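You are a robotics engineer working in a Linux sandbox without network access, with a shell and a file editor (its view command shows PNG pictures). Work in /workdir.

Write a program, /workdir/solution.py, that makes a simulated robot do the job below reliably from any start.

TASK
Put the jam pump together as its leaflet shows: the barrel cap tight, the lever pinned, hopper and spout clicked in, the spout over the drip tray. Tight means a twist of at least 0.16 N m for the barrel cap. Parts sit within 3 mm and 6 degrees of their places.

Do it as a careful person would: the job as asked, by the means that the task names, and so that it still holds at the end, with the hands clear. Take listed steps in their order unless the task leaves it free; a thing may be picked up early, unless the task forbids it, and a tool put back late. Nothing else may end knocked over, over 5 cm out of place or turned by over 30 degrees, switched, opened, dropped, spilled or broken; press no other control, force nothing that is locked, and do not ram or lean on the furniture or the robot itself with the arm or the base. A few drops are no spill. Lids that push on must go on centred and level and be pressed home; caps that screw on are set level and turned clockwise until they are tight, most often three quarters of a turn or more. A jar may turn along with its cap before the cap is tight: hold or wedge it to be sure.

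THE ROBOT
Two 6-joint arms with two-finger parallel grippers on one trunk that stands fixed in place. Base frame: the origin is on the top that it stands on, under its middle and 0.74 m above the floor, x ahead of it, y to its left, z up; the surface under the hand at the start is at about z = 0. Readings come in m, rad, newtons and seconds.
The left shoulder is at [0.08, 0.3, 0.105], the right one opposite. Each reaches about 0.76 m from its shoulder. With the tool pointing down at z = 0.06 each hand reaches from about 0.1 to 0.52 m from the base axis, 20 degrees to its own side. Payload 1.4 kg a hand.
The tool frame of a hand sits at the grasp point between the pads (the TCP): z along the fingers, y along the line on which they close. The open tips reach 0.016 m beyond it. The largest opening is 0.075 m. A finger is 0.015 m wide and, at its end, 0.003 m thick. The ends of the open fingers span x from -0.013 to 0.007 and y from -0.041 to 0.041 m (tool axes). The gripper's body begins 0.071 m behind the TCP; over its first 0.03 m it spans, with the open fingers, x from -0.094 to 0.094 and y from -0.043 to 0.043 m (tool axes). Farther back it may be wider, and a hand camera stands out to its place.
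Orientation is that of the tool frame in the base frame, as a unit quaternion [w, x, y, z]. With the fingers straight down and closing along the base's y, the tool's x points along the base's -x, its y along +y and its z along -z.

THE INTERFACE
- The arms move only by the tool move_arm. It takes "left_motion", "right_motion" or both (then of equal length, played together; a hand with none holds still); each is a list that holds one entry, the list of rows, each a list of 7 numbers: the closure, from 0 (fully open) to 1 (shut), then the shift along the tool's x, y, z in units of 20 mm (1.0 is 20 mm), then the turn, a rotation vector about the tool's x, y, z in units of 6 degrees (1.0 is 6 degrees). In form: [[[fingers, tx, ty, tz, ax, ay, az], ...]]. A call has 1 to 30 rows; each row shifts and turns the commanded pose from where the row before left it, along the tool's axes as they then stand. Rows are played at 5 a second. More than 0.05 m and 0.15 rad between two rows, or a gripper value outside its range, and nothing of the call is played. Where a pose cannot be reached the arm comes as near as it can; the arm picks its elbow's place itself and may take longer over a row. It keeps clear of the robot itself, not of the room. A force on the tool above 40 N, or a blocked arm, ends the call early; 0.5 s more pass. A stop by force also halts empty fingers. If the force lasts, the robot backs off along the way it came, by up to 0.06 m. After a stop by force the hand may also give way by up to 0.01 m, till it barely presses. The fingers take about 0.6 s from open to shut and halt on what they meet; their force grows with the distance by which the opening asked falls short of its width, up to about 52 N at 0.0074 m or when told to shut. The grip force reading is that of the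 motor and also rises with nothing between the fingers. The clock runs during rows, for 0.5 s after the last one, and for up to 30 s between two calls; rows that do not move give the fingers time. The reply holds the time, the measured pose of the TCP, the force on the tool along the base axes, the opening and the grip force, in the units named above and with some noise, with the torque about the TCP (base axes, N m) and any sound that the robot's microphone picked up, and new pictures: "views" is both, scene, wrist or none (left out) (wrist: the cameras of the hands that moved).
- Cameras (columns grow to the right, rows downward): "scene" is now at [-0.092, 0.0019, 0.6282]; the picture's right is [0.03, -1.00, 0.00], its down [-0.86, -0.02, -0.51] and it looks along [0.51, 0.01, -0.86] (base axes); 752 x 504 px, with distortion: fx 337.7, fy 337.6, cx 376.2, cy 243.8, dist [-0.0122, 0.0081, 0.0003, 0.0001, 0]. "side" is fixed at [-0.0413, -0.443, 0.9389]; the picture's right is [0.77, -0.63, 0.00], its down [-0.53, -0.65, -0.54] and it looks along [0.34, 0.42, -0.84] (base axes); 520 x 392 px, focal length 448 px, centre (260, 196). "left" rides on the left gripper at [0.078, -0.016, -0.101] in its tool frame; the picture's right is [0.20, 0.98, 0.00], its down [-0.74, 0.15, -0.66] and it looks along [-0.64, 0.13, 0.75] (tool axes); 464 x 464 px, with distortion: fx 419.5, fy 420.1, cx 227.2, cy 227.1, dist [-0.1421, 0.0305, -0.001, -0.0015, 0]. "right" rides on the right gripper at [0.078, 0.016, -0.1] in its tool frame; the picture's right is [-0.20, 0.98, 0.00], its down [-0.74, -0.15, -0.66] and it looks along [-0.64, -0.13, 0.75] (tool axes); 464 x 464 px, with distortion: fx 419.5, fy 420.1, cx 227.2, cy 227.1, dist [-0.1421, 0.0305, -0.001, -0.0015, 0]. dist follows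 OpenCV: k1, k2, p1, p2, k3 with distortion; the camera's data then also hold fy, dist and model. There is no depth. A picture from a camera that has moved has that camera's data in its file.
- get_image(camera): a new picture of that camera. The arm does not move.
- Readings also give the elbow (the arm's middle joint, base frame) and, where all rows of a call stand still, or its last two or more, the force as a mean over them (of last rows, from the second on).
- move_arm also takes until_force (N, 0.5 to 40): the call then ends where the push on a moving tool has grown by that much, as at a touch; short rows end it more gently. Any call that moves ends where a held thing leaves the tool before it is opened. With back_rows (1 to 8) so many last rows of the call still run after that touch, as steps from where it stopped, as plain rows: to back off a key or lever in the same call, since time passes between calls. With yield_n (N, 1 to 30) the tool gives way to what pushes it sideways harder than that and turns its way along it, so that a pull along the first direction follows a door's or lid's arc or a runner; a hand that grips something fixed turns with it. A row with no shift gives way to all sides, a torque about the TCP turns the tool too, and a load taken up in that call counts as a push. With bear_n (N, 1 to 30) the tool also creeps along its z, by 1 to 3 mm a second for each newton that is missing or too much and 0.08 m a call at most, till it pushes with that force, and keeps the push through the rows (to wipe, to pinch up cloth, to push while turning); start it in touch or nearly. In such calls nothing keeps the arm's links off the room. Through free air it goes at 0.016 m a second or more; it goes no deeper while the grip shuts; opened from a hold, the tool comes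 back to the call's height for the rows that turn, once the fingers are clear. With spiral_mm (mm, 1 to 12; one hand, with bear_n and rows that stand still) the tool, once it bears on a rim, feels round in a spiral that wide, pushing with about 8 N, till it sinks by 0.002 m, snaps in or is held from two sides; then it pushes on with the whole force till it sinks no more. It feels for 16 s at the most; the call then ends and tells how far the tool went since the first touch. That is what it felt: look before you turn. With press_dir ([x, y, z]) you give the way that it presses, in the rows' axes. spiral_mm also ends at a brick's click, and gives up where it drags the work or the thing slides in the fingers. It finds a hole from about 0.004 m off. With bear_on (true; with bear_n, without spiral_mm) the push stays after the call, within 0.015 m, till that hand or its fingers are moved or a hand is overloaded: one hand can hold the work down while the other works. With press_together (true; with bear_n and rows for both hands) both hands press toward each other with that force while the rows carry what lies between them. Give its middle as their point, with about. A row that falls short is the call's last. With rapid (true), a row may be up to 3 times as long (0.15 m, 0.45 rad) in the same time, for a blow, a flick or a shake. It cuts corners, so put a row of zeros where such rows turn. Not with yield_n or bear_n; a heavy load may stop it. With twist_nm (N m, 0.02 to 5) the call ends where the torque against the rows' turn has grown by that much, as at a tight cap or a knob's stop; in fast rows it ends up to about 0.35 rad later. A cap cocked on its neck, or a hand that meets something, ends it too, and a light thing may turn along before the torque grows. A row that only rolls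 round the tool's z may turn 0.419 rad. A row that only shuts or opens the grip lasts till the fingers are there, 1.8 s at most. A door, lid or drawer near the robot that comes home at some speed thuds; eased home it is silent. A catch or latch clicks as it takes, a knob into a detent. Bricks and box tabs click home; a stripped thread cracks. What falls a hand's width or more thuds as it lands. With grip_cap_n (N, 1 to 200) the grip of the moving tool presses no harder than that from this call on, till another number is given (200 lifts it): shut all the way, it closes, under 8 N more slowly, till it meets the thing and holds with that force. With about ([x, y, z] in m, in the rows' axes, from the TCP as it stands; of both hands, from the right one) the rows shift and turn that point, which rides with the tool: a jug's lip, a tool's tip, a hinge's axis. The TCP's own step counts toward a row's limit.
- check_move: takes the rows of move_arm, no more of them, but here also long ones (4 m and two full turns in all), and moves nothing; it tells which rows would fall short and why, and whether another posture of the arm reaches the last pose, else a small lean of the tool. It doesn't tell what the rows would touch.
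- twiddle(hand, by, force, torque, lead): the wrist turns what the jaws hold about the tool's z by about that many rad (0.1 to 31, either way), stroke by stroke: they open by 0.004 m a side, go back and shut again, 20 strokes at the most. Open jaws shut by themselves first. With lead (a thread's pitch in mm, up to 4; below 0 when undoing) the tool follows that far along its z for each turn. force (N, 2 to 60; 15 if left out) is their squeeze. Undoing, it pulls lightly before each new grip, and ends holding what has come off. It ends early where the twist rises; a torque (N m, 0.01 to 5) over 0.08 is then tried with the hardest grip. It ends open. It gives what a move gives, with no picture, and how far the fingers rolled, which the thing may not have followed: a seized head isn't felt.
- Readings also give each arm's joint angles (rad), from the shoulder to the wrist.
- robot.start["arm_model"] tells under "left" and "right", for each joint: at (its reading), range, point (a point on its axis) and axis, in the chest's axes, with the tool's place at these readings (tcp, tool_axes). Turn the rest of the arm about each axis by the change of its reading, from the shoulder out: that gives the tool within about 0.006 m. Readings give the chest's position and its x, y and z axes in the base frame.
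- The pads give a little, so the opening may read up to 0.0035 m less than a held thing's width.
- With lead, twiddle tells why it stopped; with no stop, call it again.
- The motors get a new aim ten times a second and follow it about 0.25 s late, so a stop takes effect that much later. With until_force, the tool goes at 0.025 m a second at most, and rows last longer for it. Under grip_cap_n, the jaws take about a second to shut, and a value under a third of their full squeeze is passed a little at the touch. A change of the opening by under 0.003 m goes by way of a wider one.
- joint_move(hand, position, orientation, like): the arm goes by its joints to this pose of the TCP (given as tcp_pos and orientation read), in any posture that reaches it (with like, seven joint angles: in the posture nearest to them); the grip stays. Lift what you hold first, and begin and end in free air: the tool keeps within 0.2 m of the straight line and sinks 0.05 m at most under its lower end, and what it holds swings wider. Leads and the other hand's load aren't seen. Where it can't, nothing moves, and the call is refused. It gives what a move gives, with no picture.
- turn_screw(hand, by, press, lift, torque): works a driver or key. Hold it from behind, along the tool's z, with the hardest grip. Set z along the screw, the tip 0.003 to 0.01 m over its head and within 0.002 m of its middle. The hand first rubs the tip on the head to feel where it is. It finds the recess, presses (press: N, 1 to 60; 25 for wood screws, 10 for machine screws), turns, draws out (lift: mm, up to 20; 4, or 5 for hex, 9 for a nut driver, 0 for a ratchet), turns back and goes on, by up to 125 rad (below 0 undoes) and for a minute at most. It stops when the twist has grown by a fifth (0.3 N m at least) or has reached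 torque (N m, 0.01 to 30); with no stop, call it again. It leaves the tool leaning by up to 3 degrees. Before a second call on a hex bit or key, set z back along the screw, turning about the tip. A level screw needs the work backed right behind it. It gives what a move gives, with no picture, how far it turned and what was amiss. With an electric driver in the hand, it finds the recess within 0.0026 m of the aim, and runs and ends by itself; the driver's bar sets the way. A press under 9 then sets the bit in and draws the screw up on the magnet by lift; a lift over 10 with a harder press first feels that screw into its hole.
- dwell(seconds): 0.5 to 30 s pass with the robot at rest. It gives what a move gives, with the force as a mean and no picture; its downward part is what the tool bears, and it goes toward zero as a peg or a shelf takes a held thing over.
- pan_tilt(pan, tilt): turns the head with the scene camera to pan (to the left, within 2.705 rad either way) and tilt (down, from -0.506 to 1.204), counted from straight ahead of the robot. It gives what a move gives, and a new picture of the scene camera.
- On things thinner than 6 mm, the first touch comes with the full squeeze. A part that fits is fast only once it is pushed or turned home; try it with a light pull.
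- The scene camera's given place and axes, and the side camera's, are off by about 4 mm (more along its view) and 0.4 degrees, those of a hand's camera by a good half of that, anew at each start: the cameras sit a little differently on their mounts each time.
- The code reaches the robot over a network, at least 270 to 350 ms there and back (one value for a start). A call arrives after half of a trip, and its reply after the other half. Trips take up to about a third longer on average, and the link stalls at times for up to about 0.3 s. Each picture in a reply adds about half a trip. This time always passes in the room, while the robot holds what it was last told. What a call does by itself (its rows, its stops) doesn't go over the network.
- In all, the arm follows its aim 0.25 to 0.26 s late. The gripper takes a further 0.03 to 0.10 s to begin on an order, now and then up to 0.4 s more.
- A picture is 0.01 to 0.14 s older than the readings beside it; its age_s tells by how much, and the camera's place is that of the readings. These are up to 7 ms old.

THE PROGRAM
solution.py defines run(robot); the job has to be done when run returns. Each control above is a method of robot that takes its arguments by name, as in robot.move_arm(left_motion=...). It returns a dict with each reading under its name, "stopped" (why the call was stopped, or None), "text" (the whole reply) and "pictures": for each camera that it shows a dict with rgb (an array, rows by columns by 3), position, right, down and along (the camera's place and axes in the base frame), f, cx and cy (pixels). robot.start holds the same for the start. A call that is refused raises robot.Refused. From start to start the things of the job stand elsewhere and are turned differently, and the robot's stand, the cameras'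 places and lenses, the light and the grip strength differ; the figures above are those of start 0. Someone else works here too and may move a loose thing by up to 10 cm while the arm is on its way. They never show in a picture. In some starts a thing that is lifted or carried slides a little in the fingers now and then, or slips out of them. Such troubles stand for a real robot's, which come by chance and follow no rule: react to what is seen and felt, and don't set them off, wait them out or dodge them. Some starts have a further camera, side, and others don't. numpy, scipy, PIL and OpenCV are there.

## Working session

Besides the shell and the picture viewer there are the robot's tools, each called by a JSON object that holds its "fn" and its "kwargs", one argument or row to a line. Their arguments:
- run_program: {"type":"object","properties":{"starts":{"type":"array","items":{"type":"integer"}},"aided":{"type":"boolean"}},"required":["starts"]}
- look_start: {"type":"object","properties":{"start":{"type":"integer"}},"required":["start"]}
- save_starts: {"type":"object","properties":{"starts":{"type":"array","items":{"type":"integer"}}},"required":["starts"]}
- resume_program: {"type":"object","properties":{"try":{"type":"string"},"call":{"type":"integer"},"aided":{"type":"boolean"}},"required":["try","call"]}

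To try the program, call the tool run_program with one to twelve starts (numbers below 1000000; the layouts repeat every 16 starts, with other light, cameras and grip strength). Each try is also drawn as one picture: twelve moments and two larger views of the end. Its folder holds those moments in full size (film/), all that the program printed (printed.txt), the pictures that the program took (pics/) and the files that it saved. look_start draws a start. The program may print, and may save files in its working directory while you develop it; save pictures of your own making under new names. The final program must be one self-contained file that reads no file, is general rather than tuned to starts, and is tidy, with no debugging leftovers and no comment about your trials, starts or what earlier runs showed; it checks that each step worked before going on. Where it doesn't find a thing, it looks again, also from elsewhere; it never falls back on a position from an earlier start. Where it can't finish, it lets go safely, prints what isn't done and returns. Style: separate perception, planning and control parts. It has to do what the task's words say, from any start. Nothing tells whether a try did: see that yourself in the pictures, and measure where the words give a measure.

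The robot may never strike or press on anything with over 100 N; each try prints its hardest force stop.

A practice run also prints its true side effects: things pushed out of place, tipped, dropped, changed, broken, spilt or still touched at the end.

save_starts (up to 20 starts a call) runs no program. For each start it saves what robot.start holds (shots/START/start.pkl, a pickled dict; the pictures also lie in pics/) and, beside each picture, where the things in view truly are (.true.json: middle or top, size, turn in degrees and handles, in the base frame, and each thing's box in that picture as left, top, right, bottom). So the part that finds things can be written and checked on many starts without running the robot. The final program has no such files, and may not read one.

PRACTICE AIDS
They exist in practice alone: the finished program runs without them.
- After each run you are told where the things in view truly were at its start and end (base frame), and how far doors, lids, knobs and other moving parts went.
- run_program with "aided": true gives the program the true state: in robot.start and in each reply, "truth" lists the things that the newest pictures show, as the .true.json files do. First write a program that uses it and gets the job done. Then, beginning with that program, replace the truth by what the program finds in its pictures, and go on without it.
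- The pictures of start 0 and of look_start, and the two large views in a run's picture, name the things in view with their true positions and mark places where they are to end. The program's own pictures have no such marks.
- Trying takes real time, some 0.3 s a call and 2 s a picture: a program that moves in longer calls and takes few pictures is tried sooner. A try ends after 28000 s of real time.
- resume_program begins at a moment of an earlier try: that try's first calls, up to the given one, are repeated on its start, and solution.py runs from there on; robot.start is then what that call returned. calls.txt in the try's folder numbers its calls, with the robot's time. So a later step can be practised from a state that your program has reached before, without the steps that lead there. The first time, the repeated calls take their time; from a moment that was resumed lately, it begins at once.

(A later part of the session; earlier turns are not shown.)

```bash
cd /workdir; ls; wc -l src/*.py; ls runs | tail -20
```

```text
build.sh
dev
lib.py
mk.sh
pics
runs
shots
solution.py
src
src_014
start0
tmp
tools.py
    16 src/00_header.py
   195 src/10_geometry.py
   177 src/20_shapes.py
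   165 src/22_parts.py
    89 src/24_body.py
   198 src/30_edges.py
   149 src/32_belief.py
   131 src/34_tracking.py
   307 src/36_finding.py
   170 src/40_room.py
   135 src/42_steps.py
   283 src/44_planner.py
   255 src/50_arms.py
   573 src/60_job.py
  2843 total
014_start1
014_start10
014_start12
015_start16
015_start17
015_start18
015_start19
015_start20
015_start21
015_start22
015_start23
016_start24
016_start27
016_start29
016_start30
016_start31
017_start34
017_start37
017_start40
017_start43
```

```bash
cd /workdir; for s in 34 37; do echo == $s; grep -v -E '^(fit|settle)' runs/017_start$s/log.txt | cut -c1-220 | head -120; done
```

```text
== 34
   4     route left 1 0.0s
   5     route right 1 0.0s
   7      fit s base OK  sup 0.82 n 1500 sur 0.8 d [-3.   0.   4.1] [-0.1 -0.1 -0.1] vs truth [-4.   0.8 -0.1]
   8      fit s base OK  sup 0.84 n 1501 sur 0.4 d [-0.8 -0.   1.1] [ 0. -0.  0.] vs truth [-4.3  0.5 -0.1]
   8      fit s leaflet OK  sup 0.67 n 223 sur 2.6 d [ 66.  -33.3   1.9] [-0.1 -0.  -0.2] vs truth [45.8 -3.1 -0.5]
   8    sight lid 1.80 YES far err 6 tilt 0/0
   8      fit s lid OK  sup 0.83 n 344 sur 0.7 d [ 1.4  0.8 -1.6] [-0.1  0.1  0. ] vs truth [ 0.8 -2.4 -0.8]
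   8    sight hopper 1.12 no  far err 6 tilt 0/0
   8    sight lever 1.11 no  far err 58 tilt 0/0 yaw -3
   8    sight tray 1.47 YES far err 5 tilt 0/0 yaw 1
   8      fit s tray OK  sup 0.88 n 344 sur 1.1 d [ 0.5 -2.7 -2.9] [-0.   0.1  0. ] vs truth [ 1.7 -1.3 -0.8]
   8    sight cap 1.75 YES far err 7 tilt 0/0
   8      fit s cap OK  sup 0.90 n 203 sur 0.2 d [-0.5  0.3  0.1] [-0. -0.  0.] vs truth [-0.5  1.2  0. ]
   8    sight piston 1.49 YES far err 4 tilt 0/0
   8      fit s piston OK  sup 0.84 n 325 sur 0.6 d [ 0.1 -0.  -1.4] [-0.  -0.1  0. ] vs truth [ 2.6  0.5 -0. ]
   8    sight spout 1.27 no  far err 8 tilt 0/0 yaw 6
   8    sight pin 1.57 YES far err 4 tilt 0/90 yaw -1
   8      fit s pin OK  sup 0.86 n 161 sur 0.2 d [-0.4  0.2 -0.5] [ 0.  -0.  -0.3] vs truth [ 2.  -0.7 -0.5]
   8    sight cage 1.75 YES far err 5 tilt 0/0
   8      fit s cage OK  sup 0.88 n 220 sur 0.2 d [-0.4  0.7 -0.3] [0. 0. 0.] vs truth [ 0.9 -0.6 -0.5]
   8    sight ball 1.54 no  far err 356 tilt 0/0
   8   scan scene camera missing ['hopper', 'lever', 'spout', 'ball'] 17.8s
   9      fit s base OK  sup 0.82 n 1486 sur 1.7 d [-1.9 -1.9 -1.3] [0.1 0.1 0.1] vs truth [-5.2 -0.1 -0.1]
   9      fit s leaflet OK  sup 0.64 n 221 sur 0.9 d [0.1 0.7 0.1] [-0.   0.  -0.1] vs truth [46.8 -1.5 -0.5]
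   9   scan scene camera missing ['hopper', 'lever', 'spout', 'ball'] 0.8s
  10      fit s base OK  sup 0.84 n 1444 sur 0.7 d [-0.1  0.   0.7] [ 0.1  0.  -0.1] vs truth [-5.4 -0.7 -0.1]
  10      fit s leaflet OK  sup 0.68 n 224 sur 1.6 d [-2.5 -0.4  3.1] [ 0.1 -0.   0. ] vs truth [47.2 -1.8 -0.5]
  10   scan scene camera missing ['hopper', 'lever', 'spout', 'ball'] 0.3s
  10     route left 1 0.0s
  12      fit l base OK  sup 0.79 n 1360 sur 1.7 d [  1.6  17.8 -12.3] [ 2.   2.8 -0.3] vs truth [-5.8 -0.4 -0.1]
  12     route left 1 0.0s
  14      fit l base OK  sup 0.70 n 1321 sur 0.2 d [-0.1  0.6 -0.5] [0.1 0.  0.1] vs truth [-5.8 -0.4 -0.1]
  14      fit l pin OK  sup 0.79 n 194 sur 2.3 d [-1.6  0.8  0.3] [0.1 0.  0.9] vs truth [ 1.8 -1.1 -0.5]
  14     route left 1 0.0s
  16      fit l base OK  sup 0.74 n 1182 sur 1.0 d [-0.9  0.7 -0.7] [ 0.2  0.3 -0.1] vs truth [-5.3 -0.3 -0.1]
  16     route left 1 0.0s
  19      fit l base OK  sup 0.80 n 1194 sur 0.8 d [-0.6  0.1 -0.4] [-0.1  0.   0. ] vs truth [-5.3 -0.3 -0.1]
  19      fit l pin BAD sup 0.55 n 74 sur 2.0 d [ 0.9 -1.  -0.1] [-0.   0.  -0.2] vs truth [ 1.8 -1.2 -0.5]
  19     route left 1 0.0s
  22      fit l base OK  sup 0.75 n 1081 sur 0.7 d [-0.6 -0.  -0.2] [ 0.   0.  -0.1] vs truth [-5.3 -0.3 -0.1]
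  22     route left 1 0.0s
  25      fit l base OK  sup 0.80 n 1099 sur 1.2 d [-0.2  0.4 -0.4] [-0.   0.1  0.2] vs truth [-5.3 -0.3 -0.1]
  25     route left 1 0.0s
  26     route right 1 0.0s
  28      fit r base OK  sup 0.68 n 1241 sur 2.5 d [-8.  11.3 -3.2] [ 3.   2.9 -2.1] vs truth [-5.2 -0.1 -0.1]
  28     route right 1 0.0s
  30      fit r base OK  sup 0.72 n 1176 sur 0.7 d [0.4 1.  0.4] [ 0.1 -0.3 -0. ] vs truth [-5.2 -0.2 -0.1]
  30      fit r cage OK  sup 0.89 n 124 sur 1.9 d [-0.5 -0.8 -1. ] [-0.  -0.2  0.2] vs truth [ 0.2 -1.8 -0.5]
  30     route right 1 0.0s
  32      fit r base OK  sup 0.73 n 1265 sur 1.1 d [-0.3 -1.5 -0.6] [-0.2  0.2 -0.1] vs truth [-5.1 -0.1 -0.1]
  32     route right 1 0.0s
  35      fit r base OK  sup 0.80 n 1223 sur 1.4 d [ 1.2 -0.7  0.6] [ 0.2 -0.2 -0.1] vs truth [-5.2 -0.1 -0.1]
  35     route right 1 0.0s
  38      fit r base OK  sup 0.76 n 1288 sur 0.9 d [-0.3 -0.8 -0.5] [-0.1  0.2 -0. ] vs truth [-5.2 -0.2 -0.1]
  38     route right 2 0.0s
  41      fit r base OK  sup 0.79 n 1157 sur 1.0 d [-0.2 -0.5 -0.2] [ 0.1 -0.  -0.1] vs truth [-5.2 -0.2 -0.1]
  41   focus [ 547.  -126.7    8. ]
  41     route right 2 0.0s
  44      fit r base BAD sup 0.47 n 166 sur 0.8 d [-0.6 -0.4  0.7] [-0.   0.1 -0. ] vs truth [-5.2 -0.2 -0.1]
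  44    sight lever 1.29 no  close err 5 tilt 0/0 yaw 1
  44    sight spout 0.98 YES close err 4 tilt 0/0 yaw 2
  44      fit r spout OK  sup 0.53 n 129 sur 0.3 d [-0.  -0.1  0.3] [-0.  -0.  -0.2] vs truth [ 2.3 -2.1 -1. ]
  44    sight ball 1.35 YES close err 298 tilt 0/0
  44      fit r ball OK  sup 0.60 n 19 sur 0.1 d [-0.3 -0.1  0.1] [ 0. -0. -0.] vs truth [ -25.3 -296.3   -0. ]
  44   scan right camera missing ['hopper', 'lever'] 4.0s
  44   focus [481.8 -78.3   8.9]
  44     route right 1 0.0s
  46      fit r base OK  sup 0.73 n 326 sur 1.6 d [ 0.3 -2.  -0.7] [-0.2  0.  -0.2] vs truth [-5.2 -0.3 -0.1]
  46      fit r ball BAD sup 0.51 n 27 sur 1.2 d [-0.8 -1.5  0. ] [-0.  0. -0.] vs truth [ -25.3 -295.    -0. ]
  46      fit r spout BAD sup 0.59 n 138 sur 1.4 d [-0.1  0.2 -0.8] [-0.  -0.  -0.4] vs truth [ 2.3 -1.  -1. ]
  46    sight lever 1.19 no  close err 4 tilt 0/0 yaw 1
  46   scan right camera missing ['hopper', 'lever'] 2.9s
  46   focus [390.2 188.9  52. ]
  46     route right 1 0.0s
  47     route left 1 0.0s
  49      fit l base BAD sup 0.96 n 78 sur 0.7 d [-0.3  0.3 -0.1] [0.  0.1 0.1] vs truth [-5.2 -0.3 -0.1]
  49      fit l tray BAD sup 0.61 n 85 sur 0.7 d [0.2 0.  0.1] [ 0.   0.1 -0. ] vs truth [-0.1 -2.  -0.8]
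  49      fit l lid OK  sup 0.79 n 296 sur 1.7 d [ 0.   2.8 -1.1] [-0.   0.1  0.2] vs truth [-0.4 -1.3 -0.8]
  49    sight hopper 0.82 YES close err 6 tilt 0/0
  49      fit l hopper OK  sup 0.83 n 537 sur 0.7 d [ 0.1 -0.2  0. ] [-0.2 -0.1  0. ] vs truth [-0.3 -1.2 -0. ]
  49   scan left camera missing ['lever'] 1.7s
  49   focus [543.5 605.9   8.9]
  49     route left 1 0.0s
  52      fit l base BAD None vs truth [-5.  -0.6 -0.1]
  52   scan left camera missing ['lever'] 1.9s
  52   focus [137.  -29.2   8. ]
  52     route left 1 0.0s
  53     route right 1 0.0s
  56      fit r base OK  sup 0.92 n 208 sur 0.8 d [-1.1  0.9  0.1] [0.1 0.1 0.1] vs truth [-5.  -0.7 -0.1]
  56      fit r cage OK  sup 0.87 n 218 sur 0.8 d [-0.2  0.4 -0. ] [-0.   0.1 -0. ] vs truth [ 0.2 -1.2 -0.5]
  56      fit r pin OK  sup 0.63 n 192 sur 2.2 d [-0.9 -0.6  0.5] [-0.  -0.   0.5] vs truth [ 1.2 -1.5 -0.5]
  56   scan right camera missing ['lever'] 0.7s
  56   focus [ 262.  -254.2    8. ]
  56     route right 1 0.0s
  60      fit r base BAD None vs truth [-4.8 -0.6 -0.1]
  60      fit r piston OK  sup 0.72 n 262 sur 1.5 d [-2.5  0.5 -0.2] [0.  0.3 0.1] vs truth [ 2.6 -0.4  0. ]
  60      fit r cap OK  sup 0.85 n 151 sur 3.0 d [ 2.5 -0.9  1. ] [ 0.1 -0.2 -0. ] vs truth [ 1.5 -0.1 -0. ]
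  60   scan right camera missing ['lever'] 0.4s
  60   focus [162.  195.8   8. ]
  60     route right 1 0.0s
  62      fit r base BAD sup 0.92 n 28 sur 1.0 d [0.9 1.1 1. ] [ 0.2 -0.1 -0. ] vs truth [-4.4 -0.3 -0.1]
  62   scan right camera missing ['lever'] 0.7s
  62   focus [ 512.  -304.2    8. ]
  62     route right 1 0.0s
  64      fit r base BAD None vs truth [-4.4 -0.3 -0.1]
  64   scan right camera missing ['lever'] 1.0s
  64   focus [481.8 -78.3   8.9]
  64     route right 1 0.0s
  65     route left 1 0.0s
  67      fit l base OK  sup 0.82 n 775 sur 1.4 d [-1.6 -0.8 -0. ] [-0.1  0.  -0.1] vs truth [-4.4 -0.4 -0.1]
  67      fit l ball OK  sup 0.76 n 15 sur 1.6 d [-0.5  2.  -0.4] [0. 0. 0.] vs truth [ -25.6 -292.9    0. ]
  67      fit l cap OK  sup 0.83 n 109 sur 1.8 d [-0.5 -0.9  1.2] [-0.1 -0.  -0.1] vs truth [ 1.5 -0.6 -0. ]
  67      fit l spout BAD sup 0.55 n 194 sur 4.0 d [-0.3  1.8 -1.1] [-0.1 -0.1 -0.4] vs truth [ 1.9  1.  -1. ]
  67    sight lever 0.85 no  far err 36 tilt 0/0 yaw 1
  67   scan left camera missing ['lever'] 0.8s
  67   focus [587.  295.8   8. ]
  67     route left 1 0.0s
  70      fit l base BAD None vs truth [-4.2 -0.2 -0.1]
  70      fit l lid OK  sup 0.83 n 239 sur 2.7 d [ 0.5  4.1 -0.4] [0.2 0.  0.2] vs truth [ 0.1 -0.3 -0.8]
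  70   scan left camera missing ['lever'] 1.1s
== 37
   4     route left 1 0.0s
   5     route right 1 0.0s
   7      fit s base OK  sup 0.80 n 1487 sur 0.3 d [-0.2 -0.1  0.6] [-0.1 -0.1  0. ] vs truth [ 8.2  9.9 -0.1]
   8      fit s base OK  sup 0.80 n 1488 sur 1.2 d [-0.1 -0.   1.5] [ 0.1 -0.1  0.2] vs truth [ 7.2  7.3 -0.1]
   8      fit s leaflet OK  sup 0.65 n 224 sur 4.7 d [ 20.5 -49.1  11.4] [ 0.  -0.2  0. ] vs truth [46.5 10.5 -0.5]
   8    sight lid 1.82 YES far err 7 tilt 0/0
   8      fit s lid OK  sup 0.87 n 346 sur 0.3 d [ 0.3  0.2 -0.8] [-0. -0.  0.] vs truth [-1.8 -0.9 -0.8]
   8    sight hopper 1.32 YES far err 9 tilt 0/0
   8      fit s hopper OK  sup 0.76 n 588 sur 0.4 d [ 0.1  0.2 -0. ] [ 0.1  0.  -0. ] vs truth [-1.   0.4 -0. ]
   8    sight lever 1.28 no  far err 12 tilt 0/0 yaw -0
   8    sight tray 1.24 no  far err 7 tilt 0/0 yaw -179
   8    sight cap 1.77 YES far err 9 tilt 0/0
   8      fit s cap OK  sup 0.88 n 203 sur 0.2 d [ 0.6 -0.4 -0.4] [ 0.  0. -0.] vs truth [ 0.5  0.4 -0. ]
   8    sight piston 1.59 YES far err 7 tilt 0/0
   8      fit s piston OK  sup 0.85 n 326 sur 0.6 d [ 0.6 -0.1 -1.1] [-0.  -0.1 -0. ] vs truth [ 0.1 -1.5 -0. ]
   8    sight spout 1.15 no  far err 10 tilt 0/0 yaw 8
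   8    sight pin 1.61 YES far err 6 tilt 0/90 yaw -2
   8      fit s pin OK  sup 0.82 n 167 sur 0.9 d [-1.3  0.3  0.3] [-0.   0.   7.1] vs truth [-2.3 -0.7 -0.5]
   8    sight cage 1.70 YES far err 9 tilt 0/0
   8      fit s cage OK  sup 0.84 n 210 sur 0.5 d [ 1.   0.6 -1.2] [-0.  0.  0.] vs truth [-2.6  1.8 -0.5]
   8    sight ball 1.82 no  far err 7 tilt 0/0
   8   scan scene camera missing ['lever', 'tray', 'spout', 'ball'] 17.3s
   9      fit s base OK  sup 0.79 n 1480 sur 3.3 d [-3.7  0.3 -1.4] [ 0.2 -0.1  0.1] vs truth [ 0.7  3.1 -0.1]
   9      fit s leaflet BAD sup 0.50 n 110 sur 1.7 d [-3.   1.2  3.4] [-0.  -0.1 -0.4] vs truth [46.1 11.2 -0.5]
   9    sight lever 1.01 no  far err 868 tilt 0/0 yaw 167
   9    sight tray 1.23 no  far err 2 tilt 0/0 yaw -179
   9    sight spout 1.01 no  far err 326 tilt 0/0 yaw -126
   9    sight ball 1.92 no  far err 2 tilt 0/0
   9   scan scene camera missing ['lever', 'tray', 'spout', 'ball'] 4.4s
  10      fit s base OK  sup 0.80 n 1439 sur 2.4 d [-2.   1.8  3.5] [ 0.1 -0.1  0. ] vs truth [ 2.   0.5 -0.1]
  10      fit s leaflet BAD sup 0.40 n 101 sur 3.3 d [-5.5  1.2  5.3] [-0.1 -0.2  0.5] vs truth [46.1  9.3 -0.5]
  10   scan scene camera missing ['lever', 'tray', 'spout', 'ball'] 0.3s
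  10     route left 1 0.0s
  12      fit l base OK  sup 0.81 n 1082 sur 1.9 d [ 1.9 16.9 -2.7] [ 2.5 -0.3  2.3] vs truth [ 1.9  0.8 -0.1]
  12     route left 1 0.0s
  14      fit l base OK  sup 0.79 n 1360 sur 1.8 d [-2.2  0.2 -5.9] [0.2 1.1 0.2] vs truth [ 1.9  0.4 -0.1]
  14     route left 2 0.0s
  17      fit l base OK  sup 0.80 n 1021 sur 1.4 d [-0.4 -0.9  1.6] [ 0.1 -0.2 -0.2] vs truth [ 1.9  0.4 -0.1]
  17      fit l leaflet BAD sup 0.09 n 20 sur 0.3 d [ 0.3  0.1 -0. ] [ 0. -0.  0.] vs truth [46.1  9.3 -0.5]
  17     route left 2 0.0s
  20      fit l base OK  sup 0.82 n 1012 sur 1.2 d [0.9 0.5 0.4] [-0.3 -0.   0.1] vs truth [ 1.9  0.3 -0.1]
  20     route left 1 0.0s
  22      fit l base OK  sup 0.70 n 1187 sur 0.7 d [-0.4 -0.1 -0.6] [0.2 0.1 0. ] vs truth [ 1.9  0.3 -0.1]
  22      fit l pin OK  sup 0.81 n 193 sur 4.0 d [ 3.3 -0.1 -1. ] [ 0.1 -0.  -1.7] vs truth [-2.4 -0.6 -0.6]
  22     route left 1 0.0s
  24      fit l base OK  sup 0.79 n 1157 sur 0.9 d [-0.3 -0.7  0.6] [-0.1  0.  -0.2] vs truth [ 1.2  0.9 -0. ]
  24     route left 1 0.0s
  25     route right 1 0.0s
  27      fit r base OK  sup 0.86 n 993 sur 2.4 d [-10.2 -24.3 -12.8] [-2.6  3.5 -3.4] vs truth [ 1.1  0.5 -0. ]
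  27     route right 1 0.0s
  29      fit r base OK  sup 0.77 n 803 sur 1.0 d [-1.1  0.6  1.2] [ 0.2  0.5 -0. ] vs truth [ 1.1  0.5 -0. ]
  29     route right 2 0.0s
  32      fit r base OK  sup 0.83 n 1172 sur 1.6 d [0.4 1.9 0. ] [0.2 0.3 0.1] vs truth [ 1.1  0.5 -0. ]
  32      fit r hopper OK  sup 0.70 n 208 sur 1.1 d [-0.1 -0.6  0.6] [ 0.2 -0.1 -0. ] vs truth [-0.  -0.1 -0. ]
  32     route right 1 0.0s
  34      fit r base OK  sup 0.85 n 911 sur 1.4 d [ 0.4 -1.9 -0.5] [-0.1  0.1 -0.3] vs truth [ 0.9  0.6 -0. ]
  34     route right 3 0.0s
  38      fit r base OK  sup 0.79 n 860 sur 0.9 d [ 0.1 -0.3 -0.8] [-0.1 -0.1  0.1] vs truth [ 0.9  0.6 -0. ]
  38      fit r lid BAD sup 0.24 n 147 sur 2.0 d [0.5 1.6 0.4] [ 0.1  0.1 -0.2] vs truth [-0.7 -0.  -0.8]
  38     route right 1 0.0s
  41      fit r base OK  sup 0.83 n 1204 sur 1.6 d [ 1.3 -2.  -0.5] [-0.2  0.1 -0.2] vs truth [ 0.9  0.6 -0. ]
  41   focus [182.5 219.7   8. ]
  41     route right 1 0.0s
  43      fit r base BAD sup 0.38 n 17 sur 2.2 d [-0.6  3.4 -0.7] [0.2 0.1 0.3] vs truth [ 0.9  0.6 -0. ]
  43    sight tray 0.91 no  close err 260 tilt 0/0 yaw -147
  43    sight ball 1.58 YES close err 3 tilt 0/0
  43      fit r ball OK  sup 0.95 n 32 sur 0.7 d [ 0.4  0.1 -1.4] [-0.1  0.  -0. ] vs truth [ 1.9  1.2 -0. ]
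  43   scan right camera missing ['lever', 'tray', 'spout'] 2.5s
  43   focus [ 458.8 -308.1    8.9]
  43     route right 3 0.1s
  47      fit r base BAD None vs truth [ 0.9  0.6 -0. ]
  47      fit r cap OK  sup 0.89 n 166 sur 1.3 d [-0.4 -1.6 -0.5] [-0.2  0.1 -0.1] vs truth [ 0.3 -0.2 -0. ]
  47    sight lever 1.29 YES close err 2 tilt 0/0 yaw -1
  47      fit r lever OK  sup 0.83 n 287 sur 0.2 d [0.  0.  0.1] [-0. -0.  0.] vs truth [ 0.3  1.  -0.1]
  47    sight tray 0.93 no  close err 384 tilt 0/0 yaw -147
  47    sight spout 0.90 no  close err 399 tilt 0/0 yaw -71
  47   scan right camera missing ['tray', 'spout'] 4.4s
  47   focus [528.  205.7  20. ]
  47     route right 1 0.0s
  48     route left 1 0.0s
  50      fit l base BAD sup 0.40 n 28 sur 0.6 d [0.6 0.5 0.9] [-0.  -0.1  0.1] vs truth [ 1.   0.7 -0. ]
  50    sight tray 0.91 no  close err 407 tilt 0/0 yaw -147
  50    sight spout 0.94 YES close err 5 tilt 0/0 yaw 3
  50      fit l spout OK  sup 0.50 n 187 sur 0.6 d [ 0.  -0.   0.1] [ 0.1  0.1 -0.2] vs truth [-1.   4.1 -1. ]
  50   scan left camera missing ['tray'] 2.0s
  50   focus [ 196.3 -126.     8.2]
  50     route left 2 0.0s
  53      fit l base OK  sup 0.88 n 269 sur 1.7 d [-1.8 -2.  -0.5] [-0.1  0.1 -0.1] vs truth [ 1.1  0.7 -0. ]
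  53      fit l pin OK  sup 0.79 n 180 sur 1.6 d [0.9 0.1 0.5] [-0.1  0.   0.5] vs truth [-2.2 -0.6 -0.6]
  53    sight tray 1.45 YES close err 2 tilt 0/0 yaw -180
  53      fit l tray OK  sup 0.77 n 321 sur 0.5 d [-0.2  0.  -0.5] [-0.   0.   0.3] vs truth [ 0.8 -0.1 -0.8]
  53   scan left camera missing [] 1.2s
  53 CHECKPOINT tray cpu 40
  53    belief base err 1 tilt 0/0 yaw -0
  53    belief tray err 2 tilt 0/0 yaw -180
  53    belief ball err 3 tilt 0/0
  53    belief cage err 1 tilt 0/0
  53    belief piston err 2 tilt 0/0
  53    belief cap err 2 tilt 0/0
  53    belief lever err 2 tilt 0/0 yaw -1
  53    belief pin err 1 tilt 0/90 yaw 3
  53    belief spout err 4 tilt 0/0 yaw 3
  53    belief hopper err 1 tilt 0/0
  53    belief lid err 1 tilt 0/0
  53    belief leaflet err 48 tilt 0/0 yaw 0
  53    clutter [(((545), (-253)), ((39), (130), (16))), (((558), (-108)), ((53), (16), (12))), (((547), (64)), ((113), (37), (15))), (((423), (571)), ((88), (136), (35))), (((367), (352)), ((66), (60), (24))), (((366), 
```

```bash
cd /workdir; for s in 34 40 43; do echo == $s; grep -E 'sight|scan|focus|belief|clutter|TROUBLE|LOSE|misses|END|CHECK' runs/017_start$s/log.txt | cut -c1-160 | awk -v s=$s '{ if (s==34 && $1<67) next; print }' | grep -v 'YES far' ; done
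```

```text
== 34
  67    sight lever 0.85 no  far err 36 tilt 0/0 yaw 1
  67   scan left camera missing ['lever'] 0.8s
  67   focus [587.  295.8   8. ]
  70   scan left camera missing ['lever'] 1.1s
  70   focus [262.  420.8   8. ]
  72    sight lever 0.93 no  close err 366 tilt 0/0 yaw 87
  72   scan left camera missing ['lever'] 0.9s
  72   focus [247.6 202.8   8.9]
  76   scan right camera missing ['lever'] 1.4s
  76   focus [  12.  -129.2    8. ]
  80   scan left camera missing ['lever'] 0.8s
  80   focus [637.   20.8   8. ]
  83    sight lever 1.12 YES close err 2 tilt 0/0 yaw 1
  83   scan right camera missing [] 3.4s
  83 CHECKPOINT tray cpu 54
  83    belief base err 4 tilt 0/0 yaw 0
  83    belief tray err 5 tilt 0/0 yaw 1
  83    belief ball err 294 tilt 0/0
  83    belief cage err 4 tilt 0/0
  83    belief piston err 2 tilt 0/0
  83    belief cap err 3 tilt 0/0
  83    belief lever err 2 tilt 0/0 yaw 1
  83    belief pin err 3 tilt 0/90 yaw 1
  83    belief spout err 2 tilt 0/0 yaw 2
  83    belief hopper err 4 tilt 0/0
  83    belief lid err 4 tilt 0/0
  83    belief leaflet err 44 tilt 0/0 yaw 0
  83    clutter [(((554), (589)), ((21), (57), (12))), (((557), (201)), ((23), (16), (12))), (((549), (122)), ((32), (122), (13))), (((550), (21)), ((32), (69),
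== 40
   8    sight lever 0.80 no  far err 739 tilt 0/0 yaw 41
   8    sight pin 0.85 no  far err 603 tilt 0/90 yaw -96
   8    sight ball 1.91 no  far err 2 tilt 0/0
   8   scan scene camera missing ['lid', 'hopper', 'lever', 'spout', 'pin', 'ball'] 10.6s
   9    sight hopper 1.26 no  far err 3 tilt 0/0
   9    sight lever 0.82 no  far err 513 tilt 0/0 yaw 40
   9    sight spout 1.25 no  far err 4 tilt 0/0 yaw 4
   9    sight ball 1.92 no  far err 2 tilt 0/0
   9   scan scene camera missing ['hopper', 'lever', 'spout', 'ball'] 2.6s
  10    sight hopper 1.13 no  far err 3 tilt 0/0
  10    sight spout 1.12 no  far err 4 tilt 0/0 yaw 5
  10    sight ball 1.91 no  far err 1 tilt 0/0
  10   scan scene camera missing ['hopper', 'lever', 'spout', 'ball'] 2.5s
  38   focus [164.2  27.4   8. ]
  41    sight spout 1.29 YES close err 5 tilt 0/0 yaw 1
  41    sight ball 1.50 YES close err 5 tilt 0/0
  41   scan right camera missing ['hopper', 'lever'] 3.0s
  41   focus [ 336.3 -120.1   52. ]
  45    sight lever 0.91 no  close err 565 tilt 0/0 yaw 130
  45   scan left camera missing ['hopper', 'lever'] 1.7s
  45   focus [298.2 -49.    8.9]
  48    sight hopper 0.96 no  close err 2 tilt 0/0
  48   scan right camera missing ['hopper', 'lever'] 1.7s
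  48   focus [ 407.5 -161.1   52. ]
  50    sight hopper 0.80 no  close err 2 tilt 0/0
  50   scan right camera missing ['hopper', 'lever'] 2.4s
  50   focus [561.1  -9.7   8.9]
  52   scan right camera missing ['hopper', 'lever'] 0.9s
  52   focus [ 388.8 -513.9    8. ]
  56   scan right camera missing ['hopper', 'lever'] 0.2s
  56   focus [ 163.8 -413.9    8. ]
  56   focus [-125.2 -452.4    8.9]
  58   scan right camera missing ['hopper', 'lever'] 0.8s
  58   focus [267.5 472.1   8.9]
  61   scan left camera missing ['hopper', 'lever'] 1.3s
  61   focus [ 113.8 -538.9    8. ]
  64   scan right camera missing ['hopper', 'lever'] 0.2s
  64   focus [  88.8 -163.9    8. ]
  67   scan left camera missing ['hopper', 'lever'] 0.4s
  67   focus [ 538.8 -363.9    8. ]
  70   scan right camera missing ['hopper', 'lever'] 0.2s
  70   focus [ 538.8 -238.9    8. ]
  74   scan right camera missing ['hopper', 'lever'] 1.9s
  74   focus [ 338.8 -738.9    8. ]
  76   scan right camera missing ['hopper', 'lever'] 0.7s
  76 CHECKPOINT tray cpu 48
  76    belief base err 2 tilt 0/0 yaw 0
  76    belief tray err 3 tilt 0/0 yaw -0
  76    belief ball err 2 tilt 0/0
  76    belief cage err 2 tilt 0/0
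  76    belief piston err 1 tilt 0/0
  76    belief cap err 1 tilt 0/0
  76    belief pin err 2 tilt 0/90 yaw -1
  76    belief spout err 1 tilt 0/0 yaw 4
  76    belief lid err 3 tilt 0/0
  76    belief leaflet err 58 tilt 0/0 yaw -0
  76    clutter [(((567), (-34)), ((167), (59), (24))), (((420), (368)), ((87), (136), (35))), (((363), (149)), ((63), (57), (23))), (((365), (246)), ((59), (64
== 43
   8    sight hopper 1.09 no  far err 3 tilt 0/0
   8    sight tray 1.17 no  far err 398 tilt 0/0 yaw -120
   8    sight ball 1.47 no  far err 150 tilt 0/0
   8   scan scene camera missing ['hopper', 'tray', 'ball'] 17.3s
   9    sight hopper 1.13 no  far err 3 tilt 0/0
   9    sight tray 1.13 no  far err 408 tilt 0/0 yaw -12
   9    sight ball 1.52 no  far err 331 tilt 0/0
   9   scan scene camera missing ['hopper', 'tray', 'ball'] 1.5s
  10   scan scene camera missing ['hopper', 'tray', 'ball'] 0.4s
  40   focus [392.1  -1.3  52. ]
  43    sight hopper 0.77 YES close err 1 tilt 0/0
  43    sight tray 1.13 no  close err 401 tilt 0/0 yaw -9
  43    sight ball 0.88 no  close err 53 tilt 0/0
  43   scan right camera missing ['tray', 'ball'] 1.8s
  43   focus [ 536.5 -329.6    8. ]
  47    sight tray 1.06 no  close err 409 tilt 0/0 yaw -101
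  47   scan right camera missing ['tray', 'ball'] 1.9s
  47   focus [ 537.8 -146.     8. ]
  50    sight tray 0.88 no  close err 426 tilt 0/0 yaw 171
  50    sight ball 1.61 YES close err 2 tilt 0/0
  50   scan right camera missing ['tray'] 1.2s
  50   focus [ 553.4 -373.6    8.2]
  53    sight tray 1.05 no  close err 406 tilt 0/0 yaw -102
  53   scan right camera missing ['tray'] 0.7s
  53   focus [ 160.4 -102.8    8. ]
  56   scan left camera missing ['tray'] 0.3s
  56   focus [ 285.4 -402.8    8. ]
  60    sight tray 0.88 no  close err 1 tilt 0/0 yaw 180
  60   scan right camera missing ['tray'] 1.0s
  60   focus [ 155.6 -369.4    8.2]
  65    sight tray 1.41 YES close err 1 tilt 0/0 yaw -180
  65   scan left camera missing [] 1.1s
  65 CHECKPOINT tray cpu 39
  65    belief base err 1 tilt 0/0 yaw -0
  65    belief tray err 1 tilt 0/0 yaw -180
  65    belief ball err 2 tilt 0/0
  65    belief cage err 1 tilt 0/0
  65    belief piston err 1 tilt 0/0
  65    belief cap err 1 tilt 0/0
  65    belief lever err 2 tilt 0/0 yaw 1
  65    belief pin err 1 tilt 0/90 yaw -0
  65    belief spout err 1 tilt 0/0 yaw -3
  65    belief hopper err 0 tilt 0/0
  65    belief lid err 1 tilt 0/0
  65    belief leaflet err 46 tilt 0/0 yaw -0
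  65    clutter [(((534), (-348)), ((34), (116), (14))), (((536), (-193)), ((35), (84), (14))), (((536), (-90)), ((107), (35), (14))), (((288), (15)), ((48), (9
```

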